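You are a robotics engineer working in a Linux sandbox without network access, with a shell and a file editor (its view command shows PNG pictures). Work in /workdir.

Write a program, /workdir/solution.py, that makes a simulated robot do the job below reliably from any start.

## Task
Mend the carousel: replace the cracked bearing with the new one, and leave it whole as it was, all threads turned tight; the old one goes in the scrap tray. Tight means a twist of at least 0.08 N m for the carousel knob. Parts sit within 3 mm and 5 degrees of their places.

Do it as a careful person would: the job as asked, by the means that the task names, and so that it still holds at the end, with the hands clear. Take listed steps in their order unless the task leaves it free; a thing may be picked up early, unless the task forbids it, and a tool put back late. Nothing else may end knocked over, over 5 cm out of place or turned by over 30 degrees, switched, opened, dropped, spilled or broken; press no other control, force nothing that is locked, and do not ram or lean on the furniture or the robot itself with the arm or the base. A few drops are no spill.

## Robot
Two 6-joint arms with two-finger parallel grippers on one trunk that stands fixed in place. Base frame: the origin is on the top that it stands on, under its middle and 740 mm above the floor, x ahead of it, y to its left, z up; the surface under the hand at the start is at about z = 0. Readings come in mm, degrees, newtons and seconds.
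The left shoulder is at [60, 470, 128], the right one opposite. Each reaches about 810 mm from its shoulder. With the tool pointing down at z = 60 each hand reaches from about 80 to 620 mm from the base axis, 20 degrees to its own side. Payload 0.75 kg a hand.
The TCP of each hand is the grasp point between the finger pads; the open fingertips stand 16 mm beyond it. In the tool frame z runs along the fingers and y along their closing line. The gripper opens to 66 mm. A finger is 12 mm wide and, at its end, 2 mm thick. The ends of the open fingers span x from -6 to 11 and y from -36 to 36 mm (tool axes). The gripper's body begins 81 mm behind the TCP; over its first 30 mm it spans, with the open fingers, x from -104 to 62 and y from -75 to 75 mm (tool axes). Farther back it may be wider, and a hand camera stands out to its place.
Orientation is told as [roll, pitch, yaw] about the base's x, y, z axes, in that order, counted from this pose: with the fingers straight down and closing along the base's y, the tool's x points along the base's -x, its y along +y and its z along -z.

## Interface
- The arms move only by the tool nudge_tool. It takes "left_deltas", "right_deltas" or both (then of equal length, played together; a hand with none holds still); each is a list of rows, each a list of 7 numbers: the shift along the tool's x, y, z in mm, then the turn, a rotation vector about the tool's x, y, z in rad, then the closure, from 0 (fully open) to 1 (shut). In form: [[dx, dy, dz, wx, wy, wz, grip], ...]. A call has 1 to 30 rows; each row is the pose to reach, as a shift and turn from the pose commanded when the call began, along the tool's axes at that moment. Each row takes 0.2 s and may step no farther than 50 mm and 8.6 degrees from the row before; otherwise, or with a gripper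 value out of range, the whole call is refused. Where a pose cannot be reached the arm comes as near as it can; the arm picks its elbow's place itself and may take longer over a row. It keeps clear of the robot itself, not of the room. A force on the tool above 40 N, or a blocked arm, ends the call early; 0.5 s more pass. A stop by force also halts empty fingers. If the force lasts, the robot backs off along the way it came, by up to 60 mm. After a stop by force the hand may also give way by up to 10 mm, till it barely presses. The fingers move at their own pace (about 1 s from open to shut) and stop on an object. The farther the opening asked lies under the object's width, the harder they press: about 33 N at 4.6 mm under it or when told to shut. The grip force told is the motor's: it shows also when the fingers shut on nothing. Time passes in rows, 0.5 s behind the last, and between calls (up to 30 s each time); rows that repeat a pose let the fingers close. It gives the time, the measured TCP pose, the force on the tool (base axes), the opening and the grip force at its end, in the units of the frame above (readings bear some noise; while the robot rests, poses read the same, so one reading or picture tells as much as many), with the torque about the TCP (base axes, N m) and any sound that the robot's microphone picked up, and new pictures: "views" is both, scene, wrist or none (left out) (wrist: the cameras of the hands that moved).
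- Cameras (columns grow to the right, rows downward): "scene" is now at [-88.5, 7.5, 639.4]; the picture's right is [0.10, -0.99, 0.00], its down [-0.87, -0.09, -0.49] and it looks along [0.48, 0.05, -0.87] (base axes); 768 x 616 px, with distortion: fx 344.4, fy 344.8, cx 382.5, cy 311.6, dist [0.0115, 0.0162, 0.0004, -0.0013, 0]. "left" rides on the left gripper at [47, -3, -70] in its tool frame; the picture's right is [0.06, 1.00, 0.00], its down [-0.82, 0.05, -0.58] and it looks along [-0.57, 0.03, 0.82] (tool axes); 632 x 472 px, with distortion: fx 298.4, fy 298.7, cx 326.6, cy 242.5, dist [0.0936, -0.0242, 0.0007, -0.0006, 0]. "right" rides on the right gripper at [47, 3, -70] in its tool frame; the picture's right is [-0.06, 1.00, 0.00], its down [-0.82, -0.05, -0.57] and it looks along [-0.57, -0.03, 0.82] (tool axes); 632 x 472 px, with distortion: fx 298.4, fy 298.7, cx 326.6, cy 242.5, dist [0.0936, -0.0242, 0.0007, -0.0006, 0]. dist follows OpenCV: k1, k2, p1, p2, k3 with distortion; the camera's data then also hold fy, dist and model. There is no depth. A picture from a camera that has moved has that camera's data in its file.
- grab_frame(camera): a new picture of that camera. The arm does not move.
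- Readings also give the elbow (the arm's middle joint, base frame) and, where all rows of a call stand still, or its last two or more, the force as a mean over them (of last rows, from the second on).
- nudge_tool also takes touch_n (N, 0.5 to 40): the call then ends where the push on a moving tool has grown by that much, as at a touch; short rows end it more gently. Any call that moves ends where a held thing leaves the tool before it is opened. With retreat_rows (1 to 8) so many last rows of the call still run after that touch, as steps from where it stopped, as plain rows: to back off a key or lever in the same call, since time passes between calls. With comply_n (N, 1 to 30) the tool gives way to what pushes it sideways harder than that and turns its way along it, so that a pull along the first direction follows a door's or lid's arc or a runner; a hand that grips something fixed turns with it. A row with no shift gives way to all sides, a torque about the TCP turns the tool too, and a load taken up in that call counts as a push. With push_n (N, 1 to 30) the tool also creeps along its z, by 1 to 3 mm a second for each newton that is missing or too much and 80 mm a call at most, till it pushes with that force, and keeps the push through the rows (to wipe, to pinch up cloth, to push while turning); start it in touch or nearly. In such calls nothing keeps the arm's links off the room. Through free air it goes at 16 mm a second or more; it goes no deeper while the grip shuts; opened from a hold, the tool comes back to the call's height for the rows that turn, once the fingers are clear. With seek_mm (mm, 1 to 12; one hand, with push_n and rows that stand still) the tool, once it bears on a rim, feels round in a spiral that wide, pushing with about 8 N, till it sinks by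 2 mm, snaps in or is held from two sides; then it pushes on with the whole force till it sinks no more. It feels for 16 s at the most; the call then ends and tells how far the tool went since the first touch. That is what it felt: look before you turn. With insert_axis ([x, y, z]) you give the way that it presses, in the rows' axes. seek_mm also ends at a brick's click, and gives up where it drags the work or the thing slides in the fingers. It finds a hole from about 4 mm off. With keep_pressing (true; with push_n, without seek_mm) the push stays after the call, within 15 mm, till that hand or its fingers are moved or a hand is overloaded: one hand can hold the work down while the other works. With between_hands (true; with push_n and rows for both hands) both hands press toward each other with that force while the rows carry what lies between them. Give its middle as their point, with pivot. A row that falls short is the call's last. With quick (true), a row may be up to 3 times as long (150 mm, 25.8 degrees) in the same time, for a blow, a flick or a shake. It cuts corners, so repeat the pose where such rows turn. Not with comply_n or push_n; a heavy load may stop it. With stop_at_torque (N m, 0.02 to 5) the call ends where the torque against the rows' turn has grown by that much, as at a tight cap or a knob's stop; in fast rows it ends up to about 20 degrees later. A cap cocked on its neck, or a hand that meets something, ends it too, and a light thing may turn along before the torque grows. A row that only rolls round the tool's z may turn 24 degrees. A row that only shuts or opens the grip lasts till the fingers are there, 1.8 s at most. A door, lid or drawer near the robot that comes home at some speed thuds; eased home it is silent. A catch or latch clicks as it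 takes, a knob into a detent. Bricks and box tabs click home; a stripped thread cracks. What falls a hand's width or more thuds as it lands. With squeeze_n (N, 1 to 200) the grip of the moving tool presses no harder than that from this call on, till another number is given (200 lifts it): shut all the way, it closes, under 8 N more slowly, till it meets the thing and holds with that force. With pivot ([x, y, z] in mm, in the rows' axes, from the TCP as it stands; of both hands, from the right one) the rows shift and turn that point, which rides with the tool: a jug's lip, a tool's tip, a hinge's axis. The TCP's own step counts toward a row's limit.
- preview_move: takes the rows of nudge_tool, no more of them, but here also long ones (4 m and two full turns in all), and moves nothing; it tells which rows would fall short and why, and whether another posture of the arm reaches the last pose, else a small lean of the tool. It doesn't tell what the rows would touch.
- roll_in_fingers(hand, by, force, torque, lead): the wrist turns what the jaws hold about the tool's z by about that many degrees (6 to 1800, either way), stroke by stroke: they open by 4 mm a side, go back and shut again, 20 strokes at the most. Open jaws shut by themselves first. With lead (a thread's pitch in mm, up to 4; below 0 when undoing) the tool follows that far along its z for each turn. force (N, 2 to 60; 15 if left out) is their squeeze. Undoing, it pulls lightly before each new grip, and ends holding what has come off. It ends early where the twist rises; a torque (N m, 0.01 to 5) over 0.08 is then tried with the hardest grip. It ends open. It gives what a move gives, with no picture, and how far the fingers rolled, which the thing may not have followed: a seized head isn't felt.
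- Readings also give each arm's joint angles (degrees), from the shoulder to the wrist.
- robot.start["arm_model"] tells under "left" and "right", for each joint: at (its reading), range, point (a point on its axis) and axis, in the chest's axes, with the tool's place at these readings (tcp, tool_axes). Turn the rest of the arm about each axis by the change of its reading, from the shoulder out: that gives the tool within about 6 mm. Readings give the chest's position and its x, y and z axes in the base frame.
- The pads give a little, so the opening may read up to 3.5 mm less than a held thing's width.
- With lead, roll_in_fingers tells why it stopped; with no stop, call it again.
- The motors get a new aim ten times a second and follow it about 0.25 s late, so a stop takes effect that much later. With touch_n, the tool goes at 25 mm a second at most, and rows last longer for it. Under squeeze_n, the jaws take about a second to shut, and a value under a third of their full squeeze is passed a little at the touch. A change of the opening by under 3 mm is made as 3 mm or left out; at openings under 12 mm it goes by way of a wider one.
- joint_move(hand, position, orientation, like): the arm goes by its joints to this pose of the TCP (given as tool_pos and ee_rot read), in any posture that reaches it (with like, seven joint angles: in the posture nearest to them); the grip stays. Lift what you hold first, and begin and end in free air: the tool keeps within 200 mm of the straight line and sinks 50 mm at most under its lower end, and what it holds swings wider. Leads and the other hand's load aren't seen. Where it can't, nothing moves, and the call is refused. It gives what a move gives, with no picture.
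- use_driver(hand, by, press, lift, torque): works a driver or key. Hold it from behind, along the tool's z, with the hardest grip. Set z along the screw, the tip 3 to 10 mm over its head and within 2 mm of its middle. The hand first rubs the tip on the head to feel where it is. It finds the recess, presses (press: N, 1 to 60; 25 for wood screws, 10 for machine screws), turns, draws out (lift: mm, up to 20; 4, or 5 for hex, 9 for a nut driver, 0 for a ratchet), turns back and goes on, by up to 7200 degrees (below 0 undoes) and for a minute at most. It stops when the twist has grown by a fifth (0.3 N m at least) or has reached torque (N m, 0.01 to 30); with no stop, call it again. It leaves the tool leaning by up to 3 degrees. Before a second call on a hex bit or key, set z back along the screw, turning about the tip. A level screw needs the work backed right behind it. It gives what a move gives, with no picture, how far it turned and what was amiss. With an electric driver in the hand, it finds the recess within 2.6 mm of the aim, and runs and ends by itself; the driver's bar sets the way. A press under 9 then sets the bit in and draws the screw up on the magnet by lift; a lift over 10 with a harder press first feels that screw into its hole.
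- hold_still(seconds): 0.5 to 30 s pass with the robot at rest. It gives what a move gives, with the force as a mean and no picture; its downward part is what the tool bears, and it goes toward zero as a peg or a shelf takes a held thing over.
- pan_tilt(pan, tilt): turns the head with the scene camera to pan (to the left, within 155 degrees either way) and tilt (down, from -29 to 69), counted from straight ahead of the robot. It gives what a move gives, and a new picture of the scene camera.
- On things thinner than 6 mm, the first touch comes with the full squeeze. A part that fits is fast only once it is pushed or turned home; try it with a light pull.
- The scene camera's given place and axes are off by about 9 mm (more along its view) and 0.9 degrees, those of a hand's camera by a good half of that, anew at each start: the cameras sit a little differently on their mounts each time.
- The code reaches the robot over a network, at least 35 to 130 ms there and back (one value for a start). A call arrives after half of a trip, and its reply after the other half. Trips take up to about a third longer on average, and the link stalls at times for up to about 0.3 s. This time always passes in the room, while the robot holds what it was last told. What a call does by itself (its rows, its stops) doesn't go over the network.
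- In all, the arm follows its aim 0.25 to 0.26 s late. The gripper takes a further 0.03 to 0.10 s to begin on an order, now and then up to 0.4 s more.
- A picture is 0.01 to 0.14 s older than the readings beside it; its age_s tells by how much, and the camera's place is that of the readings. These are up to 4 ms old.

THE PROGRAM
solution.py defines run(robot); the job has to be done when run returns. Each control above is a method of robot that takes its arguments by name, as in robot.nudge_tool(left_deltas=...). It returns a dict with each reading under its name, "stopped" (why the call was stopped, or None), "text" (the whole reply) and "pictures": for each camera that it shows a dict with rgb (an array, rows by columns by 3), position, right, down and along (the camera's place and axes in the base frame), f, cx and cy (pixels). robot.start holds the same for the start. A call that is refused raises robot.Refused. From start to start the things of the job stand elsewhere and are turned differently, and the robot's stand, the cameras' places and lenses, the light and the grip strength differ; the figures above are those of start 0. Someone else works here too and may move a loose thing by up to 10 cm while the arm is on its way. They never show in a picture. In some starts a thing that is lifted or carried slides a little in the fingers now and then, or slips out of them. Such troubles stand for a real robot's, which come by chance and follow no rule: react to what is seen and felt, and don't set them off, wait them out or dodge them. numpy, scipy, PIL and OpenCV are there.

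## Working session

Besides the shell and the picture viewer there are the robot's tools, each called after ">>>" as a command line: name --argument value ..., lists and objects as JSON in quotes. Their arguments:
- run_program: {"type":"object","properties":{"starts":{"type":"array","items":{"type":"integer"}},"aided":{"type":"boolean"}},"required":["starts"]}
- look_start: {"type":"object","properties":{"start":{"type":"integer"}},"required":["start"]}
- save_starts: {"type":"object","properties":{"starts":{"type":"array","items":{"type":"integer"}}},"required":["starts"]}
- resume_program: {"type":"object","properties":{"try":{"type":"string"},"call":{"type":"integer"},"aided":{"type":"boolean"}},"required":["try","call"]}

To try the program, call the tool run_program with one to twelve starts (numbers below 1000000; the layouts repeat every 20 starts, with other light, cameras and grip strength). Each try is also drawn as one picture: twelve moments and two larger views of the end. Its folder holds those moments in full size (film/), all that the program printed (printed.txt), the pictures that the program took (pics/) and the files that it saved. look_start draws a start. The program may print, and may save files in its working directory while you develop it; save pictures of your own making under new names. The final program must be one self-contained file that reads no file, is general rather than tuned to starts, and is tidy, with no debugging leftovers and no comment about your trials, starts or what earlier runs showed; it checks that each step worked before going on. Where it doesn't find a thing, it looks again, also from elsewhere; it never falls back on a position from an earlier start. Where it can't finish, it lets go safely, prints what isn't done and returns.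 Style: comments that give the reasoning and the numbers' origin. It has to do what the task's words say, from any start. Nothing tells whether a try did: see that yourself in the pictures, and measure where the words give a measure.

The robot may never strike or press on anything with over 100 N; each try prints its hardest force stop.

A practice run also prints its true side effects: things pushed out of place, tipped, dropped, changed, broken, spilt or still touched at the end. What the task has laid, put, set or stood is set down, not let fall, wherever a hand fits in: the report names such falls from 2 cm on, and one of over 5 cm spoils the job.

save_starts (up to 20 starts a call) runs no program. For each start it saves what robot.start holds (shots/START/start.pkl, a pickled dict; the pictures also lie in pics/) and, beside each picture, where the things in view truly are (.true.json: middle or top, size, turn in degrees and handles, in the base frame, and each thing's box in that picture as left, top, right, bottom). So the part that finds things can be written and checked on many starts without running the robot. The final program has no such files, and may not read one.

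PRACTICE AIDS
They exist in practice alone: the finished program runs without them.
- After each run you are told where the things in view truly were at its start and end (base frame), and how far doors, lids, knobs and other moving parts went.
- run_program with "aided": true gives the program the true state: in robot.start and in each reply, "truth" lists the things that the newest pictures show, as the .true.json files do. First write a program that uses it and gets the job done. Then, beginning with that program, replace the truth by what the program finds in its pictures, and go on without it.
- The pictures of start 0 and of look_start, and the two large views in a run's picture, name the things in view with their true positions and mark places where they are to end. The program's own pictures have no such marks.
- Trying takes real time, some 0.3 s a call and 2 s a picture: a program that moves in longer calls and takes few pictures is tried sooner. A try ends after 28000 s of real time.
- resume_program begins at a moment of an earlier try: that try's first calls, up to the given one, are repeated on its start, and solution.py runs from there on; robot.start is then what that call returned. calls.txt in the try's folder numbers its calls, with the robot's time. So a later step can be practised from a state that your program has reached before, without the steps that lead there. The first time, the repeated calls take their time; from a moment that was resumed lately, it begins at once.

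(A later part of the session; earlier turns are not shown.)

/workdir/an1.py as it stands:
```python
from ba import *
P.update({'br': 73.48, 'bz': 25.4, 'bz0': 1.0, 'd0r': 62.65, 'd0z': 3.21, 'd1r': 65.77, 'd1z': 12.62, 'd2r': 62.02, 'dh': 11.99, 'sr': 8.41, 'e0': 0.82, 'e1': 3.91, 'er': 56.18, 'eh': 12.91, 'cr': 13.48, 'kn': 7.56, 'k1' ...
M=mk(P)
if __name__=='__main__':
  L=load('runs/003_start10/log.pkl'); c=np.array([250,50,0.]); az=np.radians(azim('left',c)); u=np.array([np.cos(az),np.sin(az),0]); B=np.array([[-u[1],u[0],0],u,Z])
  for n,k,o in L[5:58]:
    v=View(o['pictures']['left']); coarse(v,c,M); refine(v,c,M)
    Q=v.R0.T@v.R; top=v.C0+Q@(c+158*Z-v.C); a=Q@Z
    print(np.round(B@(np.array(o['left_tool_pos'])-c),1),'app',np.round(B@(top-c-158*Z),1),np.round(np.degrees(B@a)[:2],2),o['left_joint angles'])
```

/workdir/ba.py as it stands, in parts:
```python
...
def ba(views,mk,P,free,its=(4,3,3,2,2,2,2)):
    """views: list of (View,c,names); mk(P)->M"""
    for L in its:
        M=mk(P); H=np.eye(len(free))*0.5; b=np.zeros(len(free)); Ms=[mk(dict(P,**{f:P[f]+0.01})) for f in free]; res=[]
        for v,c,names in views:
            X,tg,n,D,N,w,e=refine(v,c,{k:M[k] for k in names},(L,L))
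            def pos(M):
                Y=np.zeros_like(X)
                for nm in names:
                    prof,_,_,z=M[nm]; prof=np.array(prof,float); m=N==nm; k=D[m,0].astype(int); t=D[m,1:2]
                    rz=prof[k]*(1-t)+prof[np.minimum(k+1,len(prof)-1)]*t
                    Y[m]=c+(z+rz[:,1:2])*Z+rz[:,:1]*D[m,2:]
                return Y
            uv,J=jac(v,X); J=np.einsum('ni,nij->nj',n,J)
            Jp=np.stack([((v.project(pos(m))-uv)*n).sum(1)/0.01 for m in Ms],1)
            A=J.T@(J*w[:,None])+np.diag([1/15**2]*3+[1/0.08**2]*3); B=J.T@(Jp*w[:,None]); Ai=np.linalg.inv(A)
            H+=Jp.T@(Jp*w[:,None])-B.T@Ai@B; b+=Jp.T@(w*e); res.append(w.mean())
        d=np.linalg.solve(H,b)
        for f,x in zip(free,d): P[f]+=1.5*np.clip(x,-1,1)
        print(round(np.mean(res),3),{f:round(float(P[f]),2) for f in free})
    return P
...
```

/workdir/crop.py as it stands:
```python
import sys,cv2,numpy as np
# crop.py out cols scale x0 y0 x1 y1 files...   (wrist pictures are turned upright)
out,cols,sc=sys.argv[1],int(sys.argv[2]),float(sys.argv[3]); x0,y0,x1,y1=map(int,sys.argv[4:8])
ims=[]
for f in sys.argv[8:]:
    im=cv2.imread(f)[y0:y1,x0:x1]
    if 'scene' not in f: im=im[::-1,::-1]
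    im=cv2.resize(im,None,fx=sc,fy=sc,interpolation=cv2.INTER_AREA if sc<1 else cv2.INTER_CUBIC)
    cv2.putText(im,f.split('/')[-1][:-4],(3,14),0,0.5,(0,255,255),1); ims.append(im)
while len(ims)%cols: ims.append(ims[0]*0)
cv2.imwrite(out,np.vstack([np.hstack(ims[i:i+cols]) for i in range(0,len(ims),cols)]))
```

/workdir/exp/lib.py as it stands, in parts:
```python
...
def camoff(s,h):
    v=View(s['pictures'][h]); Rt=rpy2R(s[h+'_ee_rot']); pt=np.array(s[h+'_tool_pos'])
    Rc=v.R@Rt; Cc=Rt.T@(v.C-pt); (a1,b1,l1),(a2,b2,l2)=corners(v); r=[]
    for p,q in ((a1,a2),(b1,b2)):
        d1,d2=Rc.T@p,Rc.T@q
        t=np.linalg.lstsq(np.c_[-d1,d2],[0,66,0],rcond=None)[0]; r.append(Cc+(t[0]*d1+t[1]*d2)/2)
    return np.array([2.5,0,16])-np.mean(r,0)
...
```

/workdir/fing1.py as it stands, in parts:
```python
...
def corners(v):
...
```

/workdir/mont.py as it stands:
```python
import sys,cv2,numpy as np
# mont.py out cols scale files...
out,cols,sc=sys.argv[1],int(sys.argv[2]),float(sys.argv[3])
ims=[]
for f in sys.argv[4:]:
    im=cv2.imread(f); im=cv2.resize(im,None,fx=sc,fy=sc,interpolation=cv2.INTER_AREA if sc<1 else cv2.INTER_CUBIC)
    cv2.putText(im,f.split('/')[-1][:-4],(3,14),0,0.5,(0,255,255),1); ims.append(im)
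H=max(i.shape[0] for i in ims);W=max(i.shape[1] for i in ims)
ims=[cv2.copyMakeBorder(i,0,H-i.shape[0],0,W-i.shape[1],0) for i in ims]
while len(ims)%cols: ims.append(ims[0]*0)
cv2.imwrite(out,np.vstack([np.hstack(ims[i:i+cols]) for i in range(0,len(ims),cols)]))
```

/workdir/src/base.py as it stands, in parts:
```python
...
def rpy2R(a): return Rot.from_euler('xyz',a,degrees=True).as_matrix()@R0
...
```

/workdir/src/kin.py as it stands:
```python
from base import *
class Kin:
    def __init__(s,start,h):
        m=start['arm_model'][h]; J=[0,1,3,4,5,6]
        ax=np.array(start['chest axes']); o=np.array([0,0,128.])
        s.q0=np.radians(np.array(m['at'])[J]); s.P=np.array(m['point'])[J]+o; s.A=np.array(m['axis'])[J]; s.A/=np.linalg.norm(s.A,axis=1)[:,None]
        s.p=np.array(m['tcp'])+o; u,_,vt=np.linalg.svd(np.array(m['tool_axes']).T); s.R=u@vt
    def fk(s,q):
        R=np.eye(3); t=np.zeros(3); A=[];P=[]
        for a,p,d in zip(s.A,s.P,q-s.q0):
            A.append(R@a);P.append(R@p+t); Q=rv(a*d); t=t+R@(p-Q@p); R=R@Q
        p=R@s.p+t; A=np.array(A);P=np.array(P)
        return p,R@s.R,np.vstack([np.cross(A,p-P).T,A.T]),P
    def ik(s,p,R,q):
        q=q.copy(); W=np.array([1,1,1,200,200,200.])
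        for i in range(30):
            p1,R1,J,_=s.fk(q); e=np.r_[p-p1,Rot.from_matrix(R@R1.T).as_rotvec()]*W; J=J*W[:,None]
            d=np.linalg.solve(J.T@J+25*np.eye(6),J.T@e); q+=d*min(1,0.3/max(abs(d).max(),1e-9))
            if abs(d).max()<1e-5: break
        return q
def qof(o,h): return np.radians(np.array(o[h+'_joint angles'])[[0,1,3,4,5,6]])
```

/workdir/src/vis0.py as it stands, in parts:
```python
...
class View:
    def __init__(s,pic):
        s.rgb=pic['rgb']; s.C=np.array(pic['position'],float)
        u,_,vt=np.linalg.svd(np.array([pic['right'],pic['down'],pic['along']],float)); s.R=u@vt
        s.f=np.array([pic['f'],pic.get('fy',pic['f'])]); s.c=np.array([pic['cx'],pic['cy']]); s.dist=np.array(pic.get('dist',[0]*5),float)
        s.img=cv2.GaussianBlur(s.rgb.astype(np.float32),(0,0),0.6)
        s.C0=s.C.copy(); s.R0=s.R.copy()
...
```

View /workdir/v/a.png

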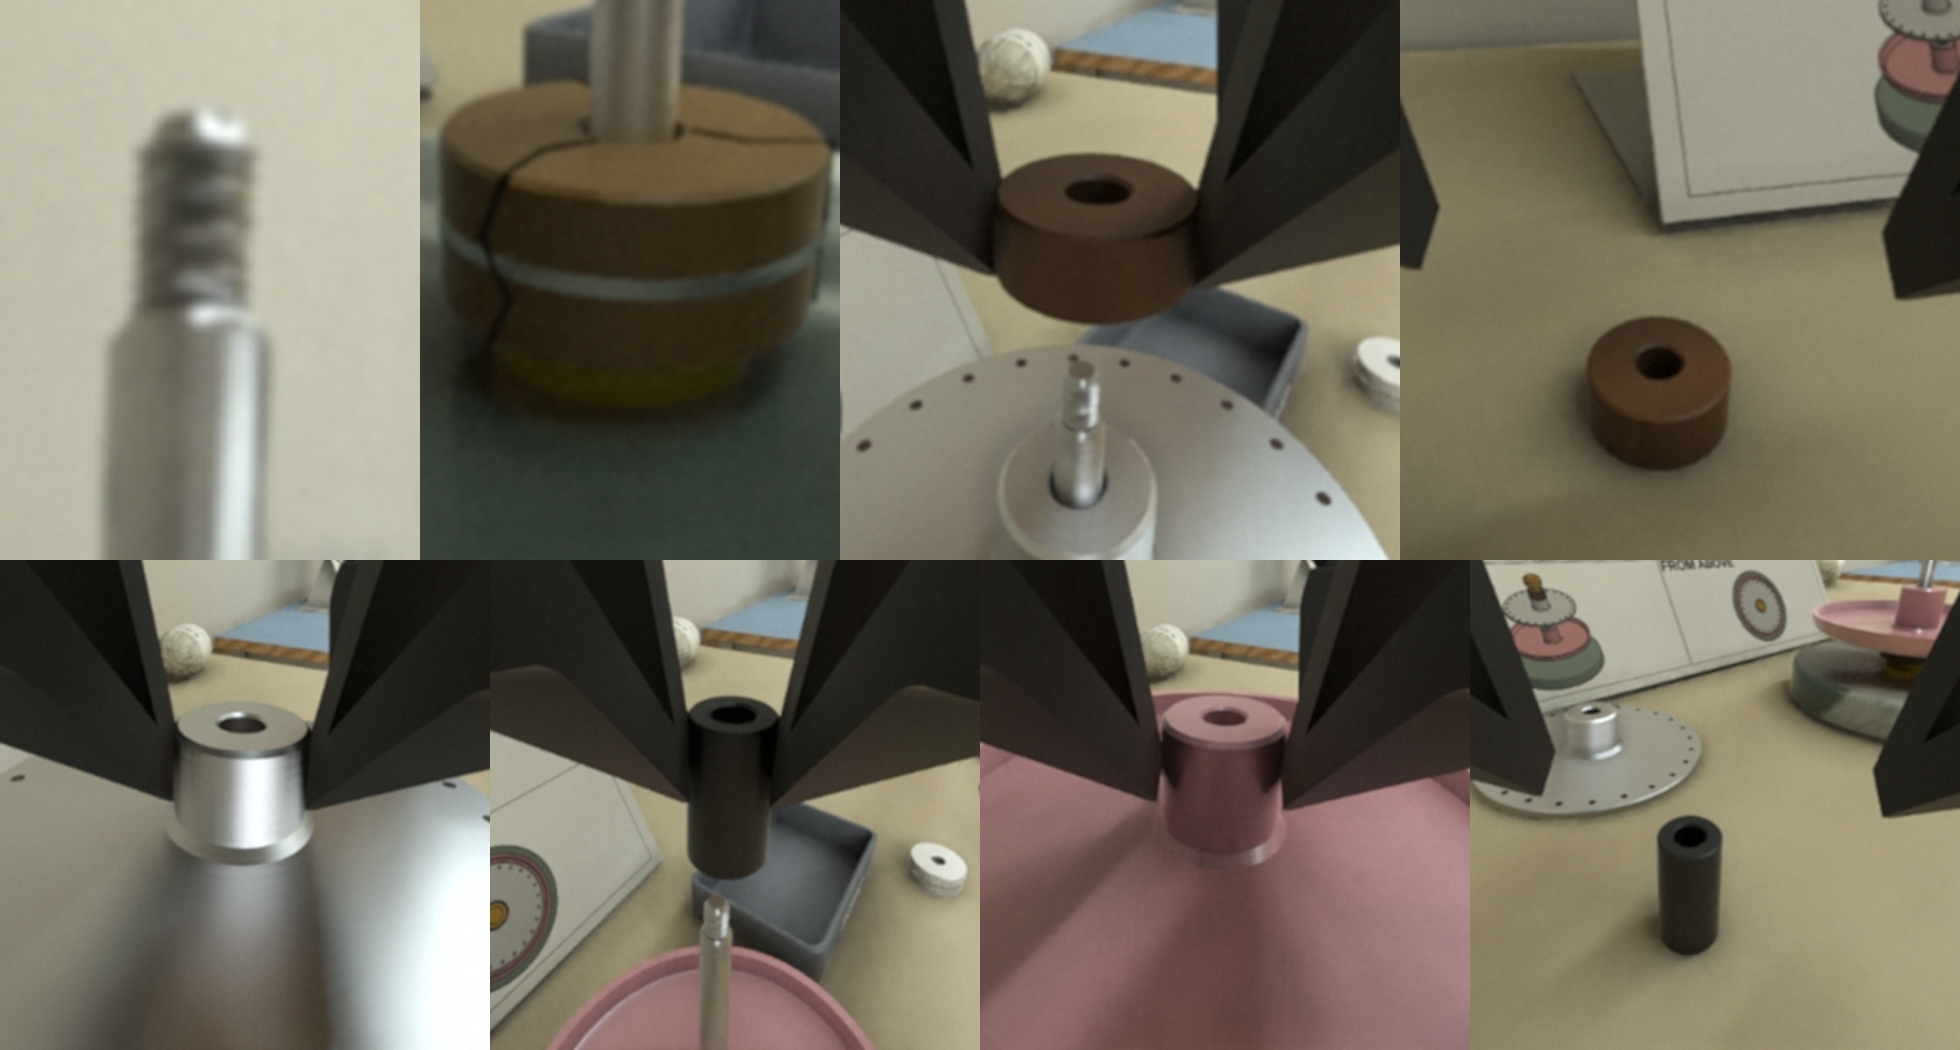

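```bash
cd /workdir
mkdir -p final; cat > final/a_geometry.py <<'EOF'
import cv2
import numpy as np
from scipy.spatial.transform import Rotation

UP = np.array([0.0, 0.0, 1.0])
TOOL_DOWN = np.diag([-1.0, 1.0, -1.0])  # the tool's axes at roll = pitch = yaw = 0


def norm(v):
    return float(np.linalg.norm(v))


def unit(v):
    return v / np.maximum(np.linalg.norm(v, axis=-1, keepdims=True), 1e-12)


def turn(rotvec):
    return Rotation.from_rotvec(np.asarray(rotvec, float)).as_matrix()


def rotvec(R):
    return Rotation.from_matrix(R).as_rotvec()


def turn_onto(a, b):
    """The smallest turn that takes direction a to direction b."""
    w = np.cross(a, b)
    return turn(unit(w) * np.arctan2(norm(w), a @ b))


def angle_between(a, b):
    return float(np.degrees(np.arctan2(norm(np.cross(a, b)), a @ b)))


def across(a):
    """Two directions at right angles to a and to each other."""
    e = unit(np.cross([0, 1, 0] if abs(a[1]) < 0.9 else [1, 0, 0], a))
    return e, np.cross(a, e)


def level(v):
    return np.array([v[0], v[1], 0.0])


def heading(azimuth):
    return np.array([np.cos(azimuth), np.sin(azimuth), 0.0])


def tool_axes(azimuth, tilt):
    """Fingers down, raised by tilt degrees toward the azimuth, the hand's camera underneath."""
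    return turn(azimuth * UP) @ turn([0, -np.radians(tilt), 0]) @ TOOL_DOWN


def nearest_rotation(M):
    u, _, vt = np.linalg.svd(np.asarray(M, float))
    return u @ vt


EOF
cat > final/b_shapes.py <<'EOF'
class Shape:
    """A turned part. Its profile is a list of (radius, height) from the foot out, up and in again.

    rims: the profile's corners that show as a line even within the outline.
    """

    def __init__(self, name, profile, rims=(), faint=()):
        self.name = name
        self.profile = np.array(profile, float)
        self.rims, self.faint = rims, faint
        self.radius, self.height = self.profile.max(0)
        d = unit(np.diff(self.profile, axis=0))
        self.normals = np.c_[d[:, 1], -d[:, 0]]

    def contour(self, foot, axis, eye, spacing):
        """Points on the lines that the part shows to an eye, with the lines' directions."""
        e1, e2 = across(axis)
        x, y, z = np.array([e1, e2, axis]) @ (eye - foot)
        out, toward = max(np.hypot(x, y), 1e-6), np.arctan2(y, x)
        found = []

        def facing(k, angles):
            r, h = self.profile[k]
            return self.normals[k, 0] * (out * np.cos(angles) - r) + self.normals[k, 1] * (z - h) > 0

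        def add(k, part, angles, direction):
            r, h = (self.profile[k] + np.outer(part, self.profile[k + 1] - self.profile[k])).T
            u = np.outer(np.cos(angles + toward), e1) + np.outer(np.sin(angles + toward), e2)
            found.append(np.c_[foot + np.outer(h, axis) + r[:, None] * u, direction(u), 0 * r + k, part, u])

        for k in range(len(self.normals)):
            (r0, h0), (r1, h1) = self.profile[k:k + 2]
            before, after = self.normals[max(k - 1, 0)], self.normals[k]
            if k not in self.faint and before[0] * after[1] - before[1] * after[0] > 0:
                n = max(16, int(2 * np.pi * r0 / spacing))
                angles = np.arange(n) * 2 * np.pi / n
                below, above = facing(k - 1, angles), facing(k, angles)
                angles = angles[(below | above) if k in self.rims else (below ^ above)]
                add(k, 0 * angles, angles, lambda u: np.cross(axis, u))
            if after[0] > 0.3:
                graze = (r0 - after[1] / after[0] * (z - h0)) / out
                n = int(np.hypot(r1 - r0, h1 - h0) / spacing + 0.5)
                for side in (-1, 1) if abs(graze) < 0.97 and n else ():
                    add(k, (np.arange(n) + 0.5) / n, np.full(n, side * np.arccos(graze)),
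                        lambda u: unit((h1 - h0) * axis + (r1 - r0) * u))
        return np.vstack(found)

    def hides(self, foot, axis, eye, points):
        """For each point, whether the part stands between it and the eye."""
        reach = np.linalg.norm(points - eye, axis=1)
        ray = (points - eye) / reach[:, None]
        ez, rz = (eye - foot) @ axis, ray @ axis + 1e-9
        e, r = eye - foot - ez * axis, ray - np.outer(rz, axis)
        a, b, c = (r * r).sum(1), r @ e, e @ e
        hidden = np.zeros(len(points), bool)
        # Shrunk by a hair, so that the part does not hide its own outline.
        for (r0, h0), (r1, h1) in zip(self.profile[:-1] - [0.05, 0], self.profile[1:] - [0.05, 0]):
            if h0 == h1:
                t = (h0 - ez) / rz
                rr = a * t * t + 2 * b * t + c
                hidden |= (t > 0) & (t < reach - 1.5) & (rr >= min(r0, r1) ** 2) & (rr <= max(r0, r1) ** 2)
                continue
            slope = (r1 - r0) / (h1 - h0)
            g, m = r0 + slope * (ez - h0), slope * rz
            qa, qb = a - m * m + 1e-12, b - g * m
            disc = qb * qb - qa * (c - g * g)
            for side in (-1, 1):
                t = (side * np.sqrt(np.maximum(disc, 0)) - qb) / qa
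                h = ez + t * rz
                hidden |= (disc > 0) & (t > 0) & (t < reach - 1.5) & (h >= min(h0, h1)) & (h <= max(h0, h1))
        return hidden


EOF
cat > final/c_view.py <<'EOF'
class View:
    """A picture, with the place (eye) and the axes (rows: right, down, along) of its camera."""

    def __init__(self, picture):
        self.rgb = np.ascontiguousarray(picture["rgb"][:, :, :3])
        self.eye = np.array(picture["position"], float)
        self.axes = nearest_rotation([picture["right"], picture["down"], picture["along"]])
        self.focal = np.array([picture["f"], picture.get("fy", picture["f"])], float)
        self.centre = np.array([picture["cx"], picture["cy"]], float)
        self.dist = np.array(picture.get("dist", np.zeros(5)), float)
        # The lens blurs light, not grey values: only in linear light does an edge keep its place.
        self.light = cv2.GaussianBlur((self.rgb.astype(np.float32) / 255) ** 2.2, (0, 0), 0.7)
        self.free = np.zeros(self.rgb.shape[:2], np.uint8)  # 1 where no finger is in the way
        self.free[4:-4, 4:-4] = 1

    def project(self, points):
        c = (points - self.eye) @ self.axes.T
        x, y = np.moveaxis(np.clip(c[..., :2] / np.maximum(c[..., 2:], 1), -30, 30), -1, 0)
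        k1, k2, p1, p2, k3 = self.dist
        r2 = np.minimum(x * x + y * y, 2.5)  # the lens's formula holds only as far as the corners
        gain = 1 + r2 * (k1 + r2 * (k2 + r2 * k3))
        return self.centre + self.focal * np.stack([x * gain + 2 * p1 * x * y + p2 * (r2 + 2 * x * x),
                                                    y * gain + 2 * p2 * x * y + p1 * (r2 + 2 * y * y)], -1)

    def rays(self, pixels):
        matrix = np.array([[self.focal[0], 0, self.centre[0]], [0, self.focal[1], self.centre[1]], [0, 0, 1]])
        xy = cv2.undistortPoints(np.asarray(pixels, float).reshape(-1, 1, 2), matrix, self.dist).reshape(-1, 2)
        return unit(np.c_[xy, np.ones(len(xy))] @ self.axes)

    def at_height(self, pixels, z):
        rays = self.rays(pixels)
        return self.eye + rays * ((z - self.eye[2]) / np.minimum(rays[:, 2:], -1e-3))

    def sample(self, image, pixels, how=cv2.INTER_LINEAR):
        return cv2.remap(image, np.ascontiguousarray(pixels, np.float32), None, how, borderMode=cv2.BORDER_REPLICATE)

    def shows(self, pixels):
        return self.sample(self.free, pixels[:, None], cv2.INTER_NEAREST)[:, 0] > 0

    def block(self, corners, margin):
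        """Marks the convex body with these corners as in the way."""
        part = np.linspace(0, 1, 9)[:, None, None, None]
        points = (corners[:, None] * part + corners[None] * (1 - part)).reshape(-1, 3)
        points = points[(points - self.eye) @ self.axes[2] > 8]
        if len(points):
            hull = cv2.convexHull(np.round(self.project(points)).astype(np.int32))
            cv2.fillConvexPoly(self.free, hull, 0)
            cv2.polylines(self.free, [hull], True, 0, 2 * margin)

    def normals(self, points, directions):
        pixels = self.project(points)
        t = unit(self.project(points + 0.1 * directions) - pixels)
        return pixels, np.c_[-t[:, 1], t[:, 0]]

    def edges(self, pixels, normals, reach):
        """The likeliest edge within reach of each pixel along its normal: its offset and its contrast."""
        steps = np.arange(-reach - 1.5, reach + 1.6, 0.5)
        along = np.c_[normals[:, 1], -normals[:, 0]][:, None]
        line = pixels[:, None] + steps[:, None] * normals[:, None]
        light = sum(self.sample(self.light, line + s * along) for s in (-1, 0, 1)) / 3
        slope = np.linalg.norm(light[:, 2:] - light[:, :-2], axis=2)
        left, mid, right = slope[:, :-2], slope[:, 1:-1], slope[:, 2:]
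        # Grain grows with the root of the light, so that is what a slope is measured against.
        contrast = 100 * mid / np.sqrt(light[:, 2:-2].mean(2) + 0.01) * ((mid > left) & (mid >= right))
        offset = steps[2:-2] + 0.25 * (left - right) / np.minimum(left - 2 * mid + right, -1e-9)
        best = (np.minimum(contrast, 15) * np.exp(-(steps[2:-2] / reach) ** 2)).argmax(1)
        rows = np.arange(len(best))
        return np.clip(offset[rows, best], -reach, reach), contrast[rows, best]


class Fit:
    """Lays the outline of parts that share one axis on the edges in a picture.

    parts: (shape, height of its foot along the axis). others: (shape, foot, axis) that may hide them.
    spread: how far off the guess may be, as a covariance of its shift (mm) and turn (rad).
    """

    def __init__(self, view, parts, foot, axis, spread, others=(), search=True):
        self.view, self.parts, self.others = view, parts, list(others)
        self.foot, self.axis = np.array(foot, float), np.array(axis, float)
        self.prior, self.moved = np.linalg.inv(spread), np.zeros(6)
        self.known, self.quality, self.count = np.zeros((6, 6)), 0.0, 0
        if search:
            self.search(spread)
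        for reach in (5, 4, 3, 2, 2):
            self.refine(reach)

    def outline(self, spacing):
        """The visible points of the outline, about spacing pixels apart, their pixels and normals."""
        view = self.view
        bodies = [(shape, self.foot + h * self.axis, self.axis) for shape, h in self.parts]
        rows = []
        for i, (shape, foot, axis) in enumerate(bodies):
            step = spacing * norm(foot + shape.height / 2 * axis - view.eye) / view.focal[0]
            c = shape.contour(foot, axis, view.eye, step)
            rows.append(np.c_[c, np.full(len(c), i)])
        rows = np.vstack(rows)
        rows = rows[view.shows(view.project(rows[:, :3]))]
        for shape, foot, axis in bodies + self.others:
            rows = rows[~shape.hides(foot, axis, view.eye, rows[:, :3])]
        self.rows = rows
        return (rows[:, :3], *view.normals(rows[:, :3], rows[:, 3:6]))

    def slopes(self, points):
        """How the points' pixels change with a shift and with a turn about the foot."""
        pixels = self.view.project(points)
        shift = np.stack([self.view.project(points + 0.01 * e) - pixels for e in np.eye(3)], -1) / 0.01
        return np.concatenate([shift, np.cross((points - self.foot)[:, None], shift)], -1)

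    def move(self, change):
        self.foot, self.axis = self.foot + change[:3], turn(change[3:]) @ self.axis
        self.moved += change

    def search(self, spread):
        """Tries all likely shifts and sizes of the outline in the picture, and moves to the best."""
        points, pixels, normals = self.outline(3)
        if len(points) < 15:
            return
        slopes = self.slopes(points)
        mean = slopes.mean(0)
        scatter = mean @ spread @ mean.T + 4 * np.eye(2)
        reach = int(min(3 * np.sqrt(scatter.diagonal().max()), 90))
        sight = points.mean(0) - self.view.eye
        size = np.sqrt(sight @ spread[:3, :3] @ sight) / (sight @ sight)
        middle = pixels.mean(0)
        extent = np.linalg.norm(pixels - middle, axis=1).mean()
        sizes = np.linspace(-1, 1, 2 * min(int(size * extent), 6) + 3) * min(2 * size, 0.25)

        grey = cv2.GaussianBlur(np.sqrt(self.view.light + 0.01), (0, 0), 0.7)
        gx, gy = cv2.Sobel(grey, -1, 1, 0), cv2.Sobel(grey, -1, 0, 1)
        pad = reach + 120
        maps = []
        for a in np.arange(8) * np.pi / 8:
            # An edge counts as far as it runs the outline's way; strong ones count no more than clear ones.
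            with_it, against = (np.linalg.norm(gx * np.cos(b) + gy * np.sin(b), axis=2) for b in (a, a + np.pi / 2))
            m = cv2.GaussianBlur(np.clip((with_it - against) / 0.15, 0, 1).astype(np.float32), (0, 0), 0.8)
            maps.append(np.pad(np.where(self.view.free > 0, m, 0.25), pad, constant_values=0.25))
        bins = np.round(np.arctan2(normals[:, 1], normals[:, 0]) * 8 / np.pi).astype(int) % 8
        shifts = np.stack(np.meshgrid(*[np.arange(-reach, reach + 1)] * 2), -1)
        unlikely = np.einsum("ijk,kl,ijl->ij", shifts, np.linalg.inv(scatter), shifts)
        best = (-np.inf, pixels)
        for s in sizes:
            scaled = middle + (pixels - middle) * (1 + s)
            corner = np.round(scaled).astype(int) + pad - reach
            score = sum(maps[k][y:y + 2 * reach + 1, x:x + 2 * reach + 1] for (x, y), k in zip(corner, bins))
            score = score / len(bins) - 0.01 * (unlikely + (s / size) ** 2)
            if score.max() > best[0]:
                best = (score.max(), scaled + shifts.reshape(-1, 2)[score.argmax()])
        J = slopes.reshape(-1, 6) / np.sqrt(len(points))
        wanted = (best[1] - pixels).ravel() / np.sqrt(len(points))
        self.move(np.linalg.solve(J.T @ J + self.prior, J.T @ wanted))

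    def refine(self, reach):
        points, pixels, normals = self.outline(3)
        self.count = len(points)
        if self.count < 15:
            self.quality = 0.0
            return
        offset, contrast = self.view.edges(pixels, normals, reach)
        J = np.einsum("ni,nij->nj", normals, self.slopes(points))
        change = np.zeros(6)
        for _ in range(5):
            miss = offset - J @ change
            # Neighbouring points err alike, so each counts as if it were off by a whole pixel.
            weight = np.clip((contrast - 1) / 5, 0, 1) / (1 + (miss / (0.3 * reach)) ** 2) ** 2
            self.known = J.T @ (J * weight[:, None])
            change = np.linalg.solve(self.known + self.prior, J.T @ (weight * offset) - self.prior @ self.moved)
        self.move(change)
        self.miss, self.weight, self.normal = offset - J @ change, weight, normals
        self.quality = float(np.mean((abs(self.miss) < 0.8) & (contrast > 2.5)))


def spread_of(shift, tilt):
    """A covariance from a shift's (mm, one number or three) and a turn's (degrees) standard deviation."""
    return np.diag(np.r_[np.ones(3) * shift, np.ones(3) * np.radians(tilt)] ** 2)


EOF
cat > dev.py <<'EOF'
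import glob,pickle,numpy as np,cv2
np.set_printoptions(precision=2,suppress=True,linewidth=220)
def src(upto='z'):
    return ''.join(open(f).read() for f in sorted(glob.glob('/workdir/final/*.py')) if f.split('/')[-1][0]<=upto)
def load(f):
    L=pickle.load(open(f,'rb'))
    for n,k,o in L:
        for p in o.get('pictures',{}).values():
            if p['rgb'].ndim<3: p['rgb']=cv2.imdecode(p['rgb'],1)[:,:,::-1].copy()
    return L
def overlay(v,fits,sc=2,mask=True):
    im=v.rgb[:,:,::-1].copy()
    if mask: im[(v.free==0),0]+=30
    im=cv2.resize(im,None,fx=sc,fy=sc,interpolation=cv2.INTER_CUBIC)
    for f in fits:
        P,uv,n=f.outline(3)
        if len(P)==0: continue
        off,c=v.edges(uv,n,2)
        for q,o,cc in zip(uv,off,c):
            cv2.circle(im,(int(round(((q[0]+.5)*sc-.5)*16)),int(round(((q[1]+.5)*sc-.5)*16))),12,(0,255,0) if abs(o)<0.8 and cc>2.5 else (0,0,255),-1,cv2.LINE_AA,4)
    return im
def grid(ims,cols,path='/workdir/v/a.png'):
    H=max(i.shape[0] for i in ims);W=max(i.shape[1] for i in ims)
    ims=[cv2.copyMakeBorder(np.ascontiguousarray(i),0,H-i.shape[0],0,W-i.shape[1],0) for i in ims]
    while len(ims)%cols: ims.append(ims[0]*0)
    cv2.imwrite(path,np.vstack([np.hstack(ims[i:i+cols]) for i in range(0,len(ims),cols)]))
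EOF
cat > ba2.py <<'EOF'
from dev import *
exec(src('c'))
import sys; sys.path[:0]=['exp','src']
from lib import camoff, rpy2R
P=dict(b_r=75,b_z=26,b_c=2,b_r0=74.5,b_z0=0.5,seat=14,sp=4,sh=147,st=3,tip=1.8,tz=156.8,
 o_r=18,o_h=4.6,d0r=62.6,d0z=3.2,d1r=65.3,d1z=12.5,d2r=62,d_h=12.5,d_o=4.6,s_r=9,s_o=4.6,e0=0.6,e1=4,e_r=56.3,e_h=13,e_o=4.6,c_r=14,c_o=4.6,k_n=8,k0=9,k1=11.8,k2=22,k_r=13.3,k_t=8.8)
def mk(P):
    globals().update(P)
    return {'base':(Shape('base',[(0,0),(b_r0,0),(b_r,b_z0+1),(b_r,b_z-b_c),(b_r-b_c,b_z),(seat,b_z),(seat,32),(sp,32),(sp,sh),(st,sh+1),(st,tz),(tip,158),(0,158)],(6,),(1,2,8,10)),0),
    'old':(Shape('old',[(o_h,0),(o_r,0),(o_r,16),(o_h,16),(o_h,0)],(2,3)),32),
    'dish':(Shape('dish',[(d_o,0),(18,0),(d0r,d0z),(d1r,d1z),(d2r,d1z),(58,5),(d_h,4),(d_h,30),(d_o,30),(d_o,0)],(2,3,4,7,8)),48),
    'spacer':(Shape('spacer',[(s_o,0),(s_r,0),(s_r,34),(s_o,34),(s_o,0)],(2,3)),78),
    'disc':(Shape('disc',[(e_o,0),(e_r,e0),(e_r,e1),(e_h,e1),(e_h,24),(e_o,24),(e_o,0)],(1,2,4,5)),112),
    'collar':(Shape('collar',[(c_o,0),(c_r,0),(c_r,12),(c_o,12),(c_o,0)],(2,3)),136),
    'knob':(Shape('knob',[(3,0),(k_n,0),(k_n,k0),(k_r,k1),(k_r,k2),(k_t,26),(0,26)],()),149)}
HULL=np.array([(7.8,0,16),(-2.8,0,16),(7.8,2,16),(-2.8,2,16),(29,0,-48),(-24,0,-48),(29,24,-48),(-24,24,-48),(-24,0,-75),(-24,24,-75)])
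def mkview(o,h,off,last):
    v=View(o['pictures'][h]); Rt=rpy2R(last[h+'_ee_rot']); pt=np.array(last[h+'_tool_pos']); v.eye=v.eye+Rt@off
    for s in (-1,1): v.block(pt+((HULL+[0,last[h+'_gripper_width']/2,0])*[1,s,1])@Rt.T,3)
    return v
ALL=['base','old','dish','spacer','disc','collar','knob']
def dataset():
    s0=pickle.load(open('shots/10/start.pkl','rb')); off={h:camoff(s0,h) for h in ('left','right')}; D=[]
    L=load('runs/003_start10/log.pkl')
    for n,k,o in L[5:16]: D.append((mkview(o,'left',off['left'],o),[250,50,0],Z,ALL))
    L=load('runs/007_start10/log.pkl'); last=None
    for n,k,o in L[1:]:
        if 'left_tool_pos' in o: last=o
        for h in o.get('pictures',{}):
            if h=='scene': continue
            v=mkview(o,h,off[h],last); T={t['name']:t for t in o['truth'] if 'centre' in t}
            names={'old':'cracked bearing','dish':'ring dish','spacer':'spacer sleeve','disc':'earring disc','collar':'walnut collar','knob':'carousel knob'}
            globals().setdefault('ST',{}).update(T); on=['base']
            for nm in ALL[1:]:
                t=ST.get(names[nm])
                if t is None and nm!='old': break
                if t is None or (abs(t['foot_top_z'][0]-M[nm][1])<1.5 and np.hypot(t['centre'][0]-243,t['centre'][1]-51)<4): on.append(nm)
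            if h=='left':
                if np.hypot(*(np.array(last['left_tool_pos'][:2])-[243,51]))<70 and (last['left_gripper_width']>60 or 'collar' in on): D.append((v,[243,51,0],Z,on))
                for nm in ALL[2:]:
                    t=ST.get(names[nm])
                    if t and nm not in on and t['foot_top_z'][0]<1 and np.hypot(*(np.array(last['left_tool_pos'][:2])-t['centre'][:2]))<40 and last['left_gripper_width']>60: D.append((v,t['centre'][:2]+[-M[nm][1]],Z,[nm]))
    s0=pickle.load(open('shots/7/start.pkl','rb')); L=load('runs/002_start7/log.pkl')
    for n,k,o in L[13:]:
        if 'left_tool_pos' in o: last=o
        if 'right' in o['pictures']: D.append((mkview(o,'right',camoff(s0,'right'),last),[300,150,0],Z,ALL))
    return D
def ba(F,P,free,its):
    for it in range(its):
        M=mk(P); Ms=[mk(dict(P,**{f:P[f]+0.01})) for f in free]; H=np.eye(len(free))*1.0; b=np.zeros(len(free))
        for f,names in F:
            f.parts=[M[n] for n in names]; f.refine(2); f.refine(2)
            if f.quality<0.45: continue
            R=f.rows; uv=f.view.project(R[:,:3]); J=np.einsum('ni,nij->nj',f.normal,f.slopes(R[:,:3])); w=f.weight
            def pos(M):
                Y=np.zeros((len(R),3))
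                for i,nm in enumerate(names):
                    m=R[:,11]==i; pr=M[nm][0].profile; k=R[m,6].astype(int); t=R[m,7:8]; rz=pr[k]*(1-t)+pr[k+1]*t
                    Y[m]=f.foot+(M[nm][1]+rz[:,1:])*f.axis+rz[:,:1]*R[m,8:11]
                return f.view.project(Y)
            u0=pos(M); Jp=np.stack([((pos(m)-u0)*f.normal).sum(1)/0.01 for m in Ms],1)
            A=J.T@(J*w[:,None])+f.prior; B=J.T@(Jp*w[:,None]); H+=Jp.T@(Jp*w[:,None])-B.T@np.linalg.solve(A,B); b+=Jp.T@(w*f.miss)
        d=np.linalg.solve(H,b)
        for k,x in zip(free,d): P[k]+=1.3*np.clip(x,-.7,.7)
    print({k:round(float(P[k]),2) for k in P}); print(np.round([f.quality for f,_ in F],2))
Z=UP; M=mk(P)
if __name__=='__main__':
    F=[]
    for v,c,a,names in dataset():
        h=M[names[0]][1] if len(names)==1 else 0
        f=Fit(v,[(M[n][0],M[n][1]-h) for n in names],np.array(c)+h*Z,a,spread_of(6,2)); f.foot=f.foot-h*f.axis; f.prior=np.linalg.inv(spread_of(30,10)); f.moved[:]=0; F.append((f,names))
    print(np.round([f.quality for f,_ in F],2))
    ba(F,P,list(P),10)
    grid([overlay(f.view,[f],1.5)[::-1,::-1][130:,170:790] for f,_ in [F[i] for i in (12,20,27,30,33,34)]],3)
EOF
time python3 ba2.py
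```

```text
[0.73 0.78 0.75 0.65 0.67 0.69 0.72 0.73 0.72 0.73 0.69 0.57 0.9  0.72 0.71 0.7  0.62 0.73 0.84 0.72 0.65 0.68 0.32 0.87 0.78 0.77 0.77 0.81 0.85 0.78 0.81 0.41 0.45 0.86 0.83 0.85 0.87 0.43 0.58
 0.72 0.75]
{'b_r': 74.29, 'b_z': 24.9, 'b_c': 0.66, 'b_r0': 74.8, 'b_z0': 0.37, 'seat': 13.01, 'sp': 3.99, 'sh': 147.43, 'st': 2.85, 'tip': 2.31, 'tz': 156.42, 'o_r': 17.83, 'o_h': 4.81, 'd0r': 63.01, 'd0z': 2.95, 'd1r': 66.07, 'd1z': 11.99, 'd2r': 62.5, 'd_h': 12.11, 'd_o': 5.16, 's_r': 8.9, 's_o': 4.38, 'e0': 0.48, 'e1': 3.59, 'e_r': 56.51, 'e_h': 13.02, 'e_o': 4.63, 'c_r': 13.91, 'c_o': 4.47, 'k_n': 7.95, 'k0': 10.17, 'k1': 11.86, 'k2': 21.93, 'k_r': 13.39, 'k_t': 9.25}
[0.84 0.82 0.8  0.76 0.8  0.81 0.8  0.8  0.79 0.8  0.8  0.66 0.89 0.77 0.75 0.72 0.62 0.75 0.77 0.74 0.66 0.65 0.32 0.86 0.88 0.86 0.85 0.84 0.84 0.87 0.85 0.41 0.45 0.94 0.84 0.87 0.88 0.71 0.7
 0.8  0.74]
real	0m16.412s
user	0m19.100s
sys	0m0.780s
```

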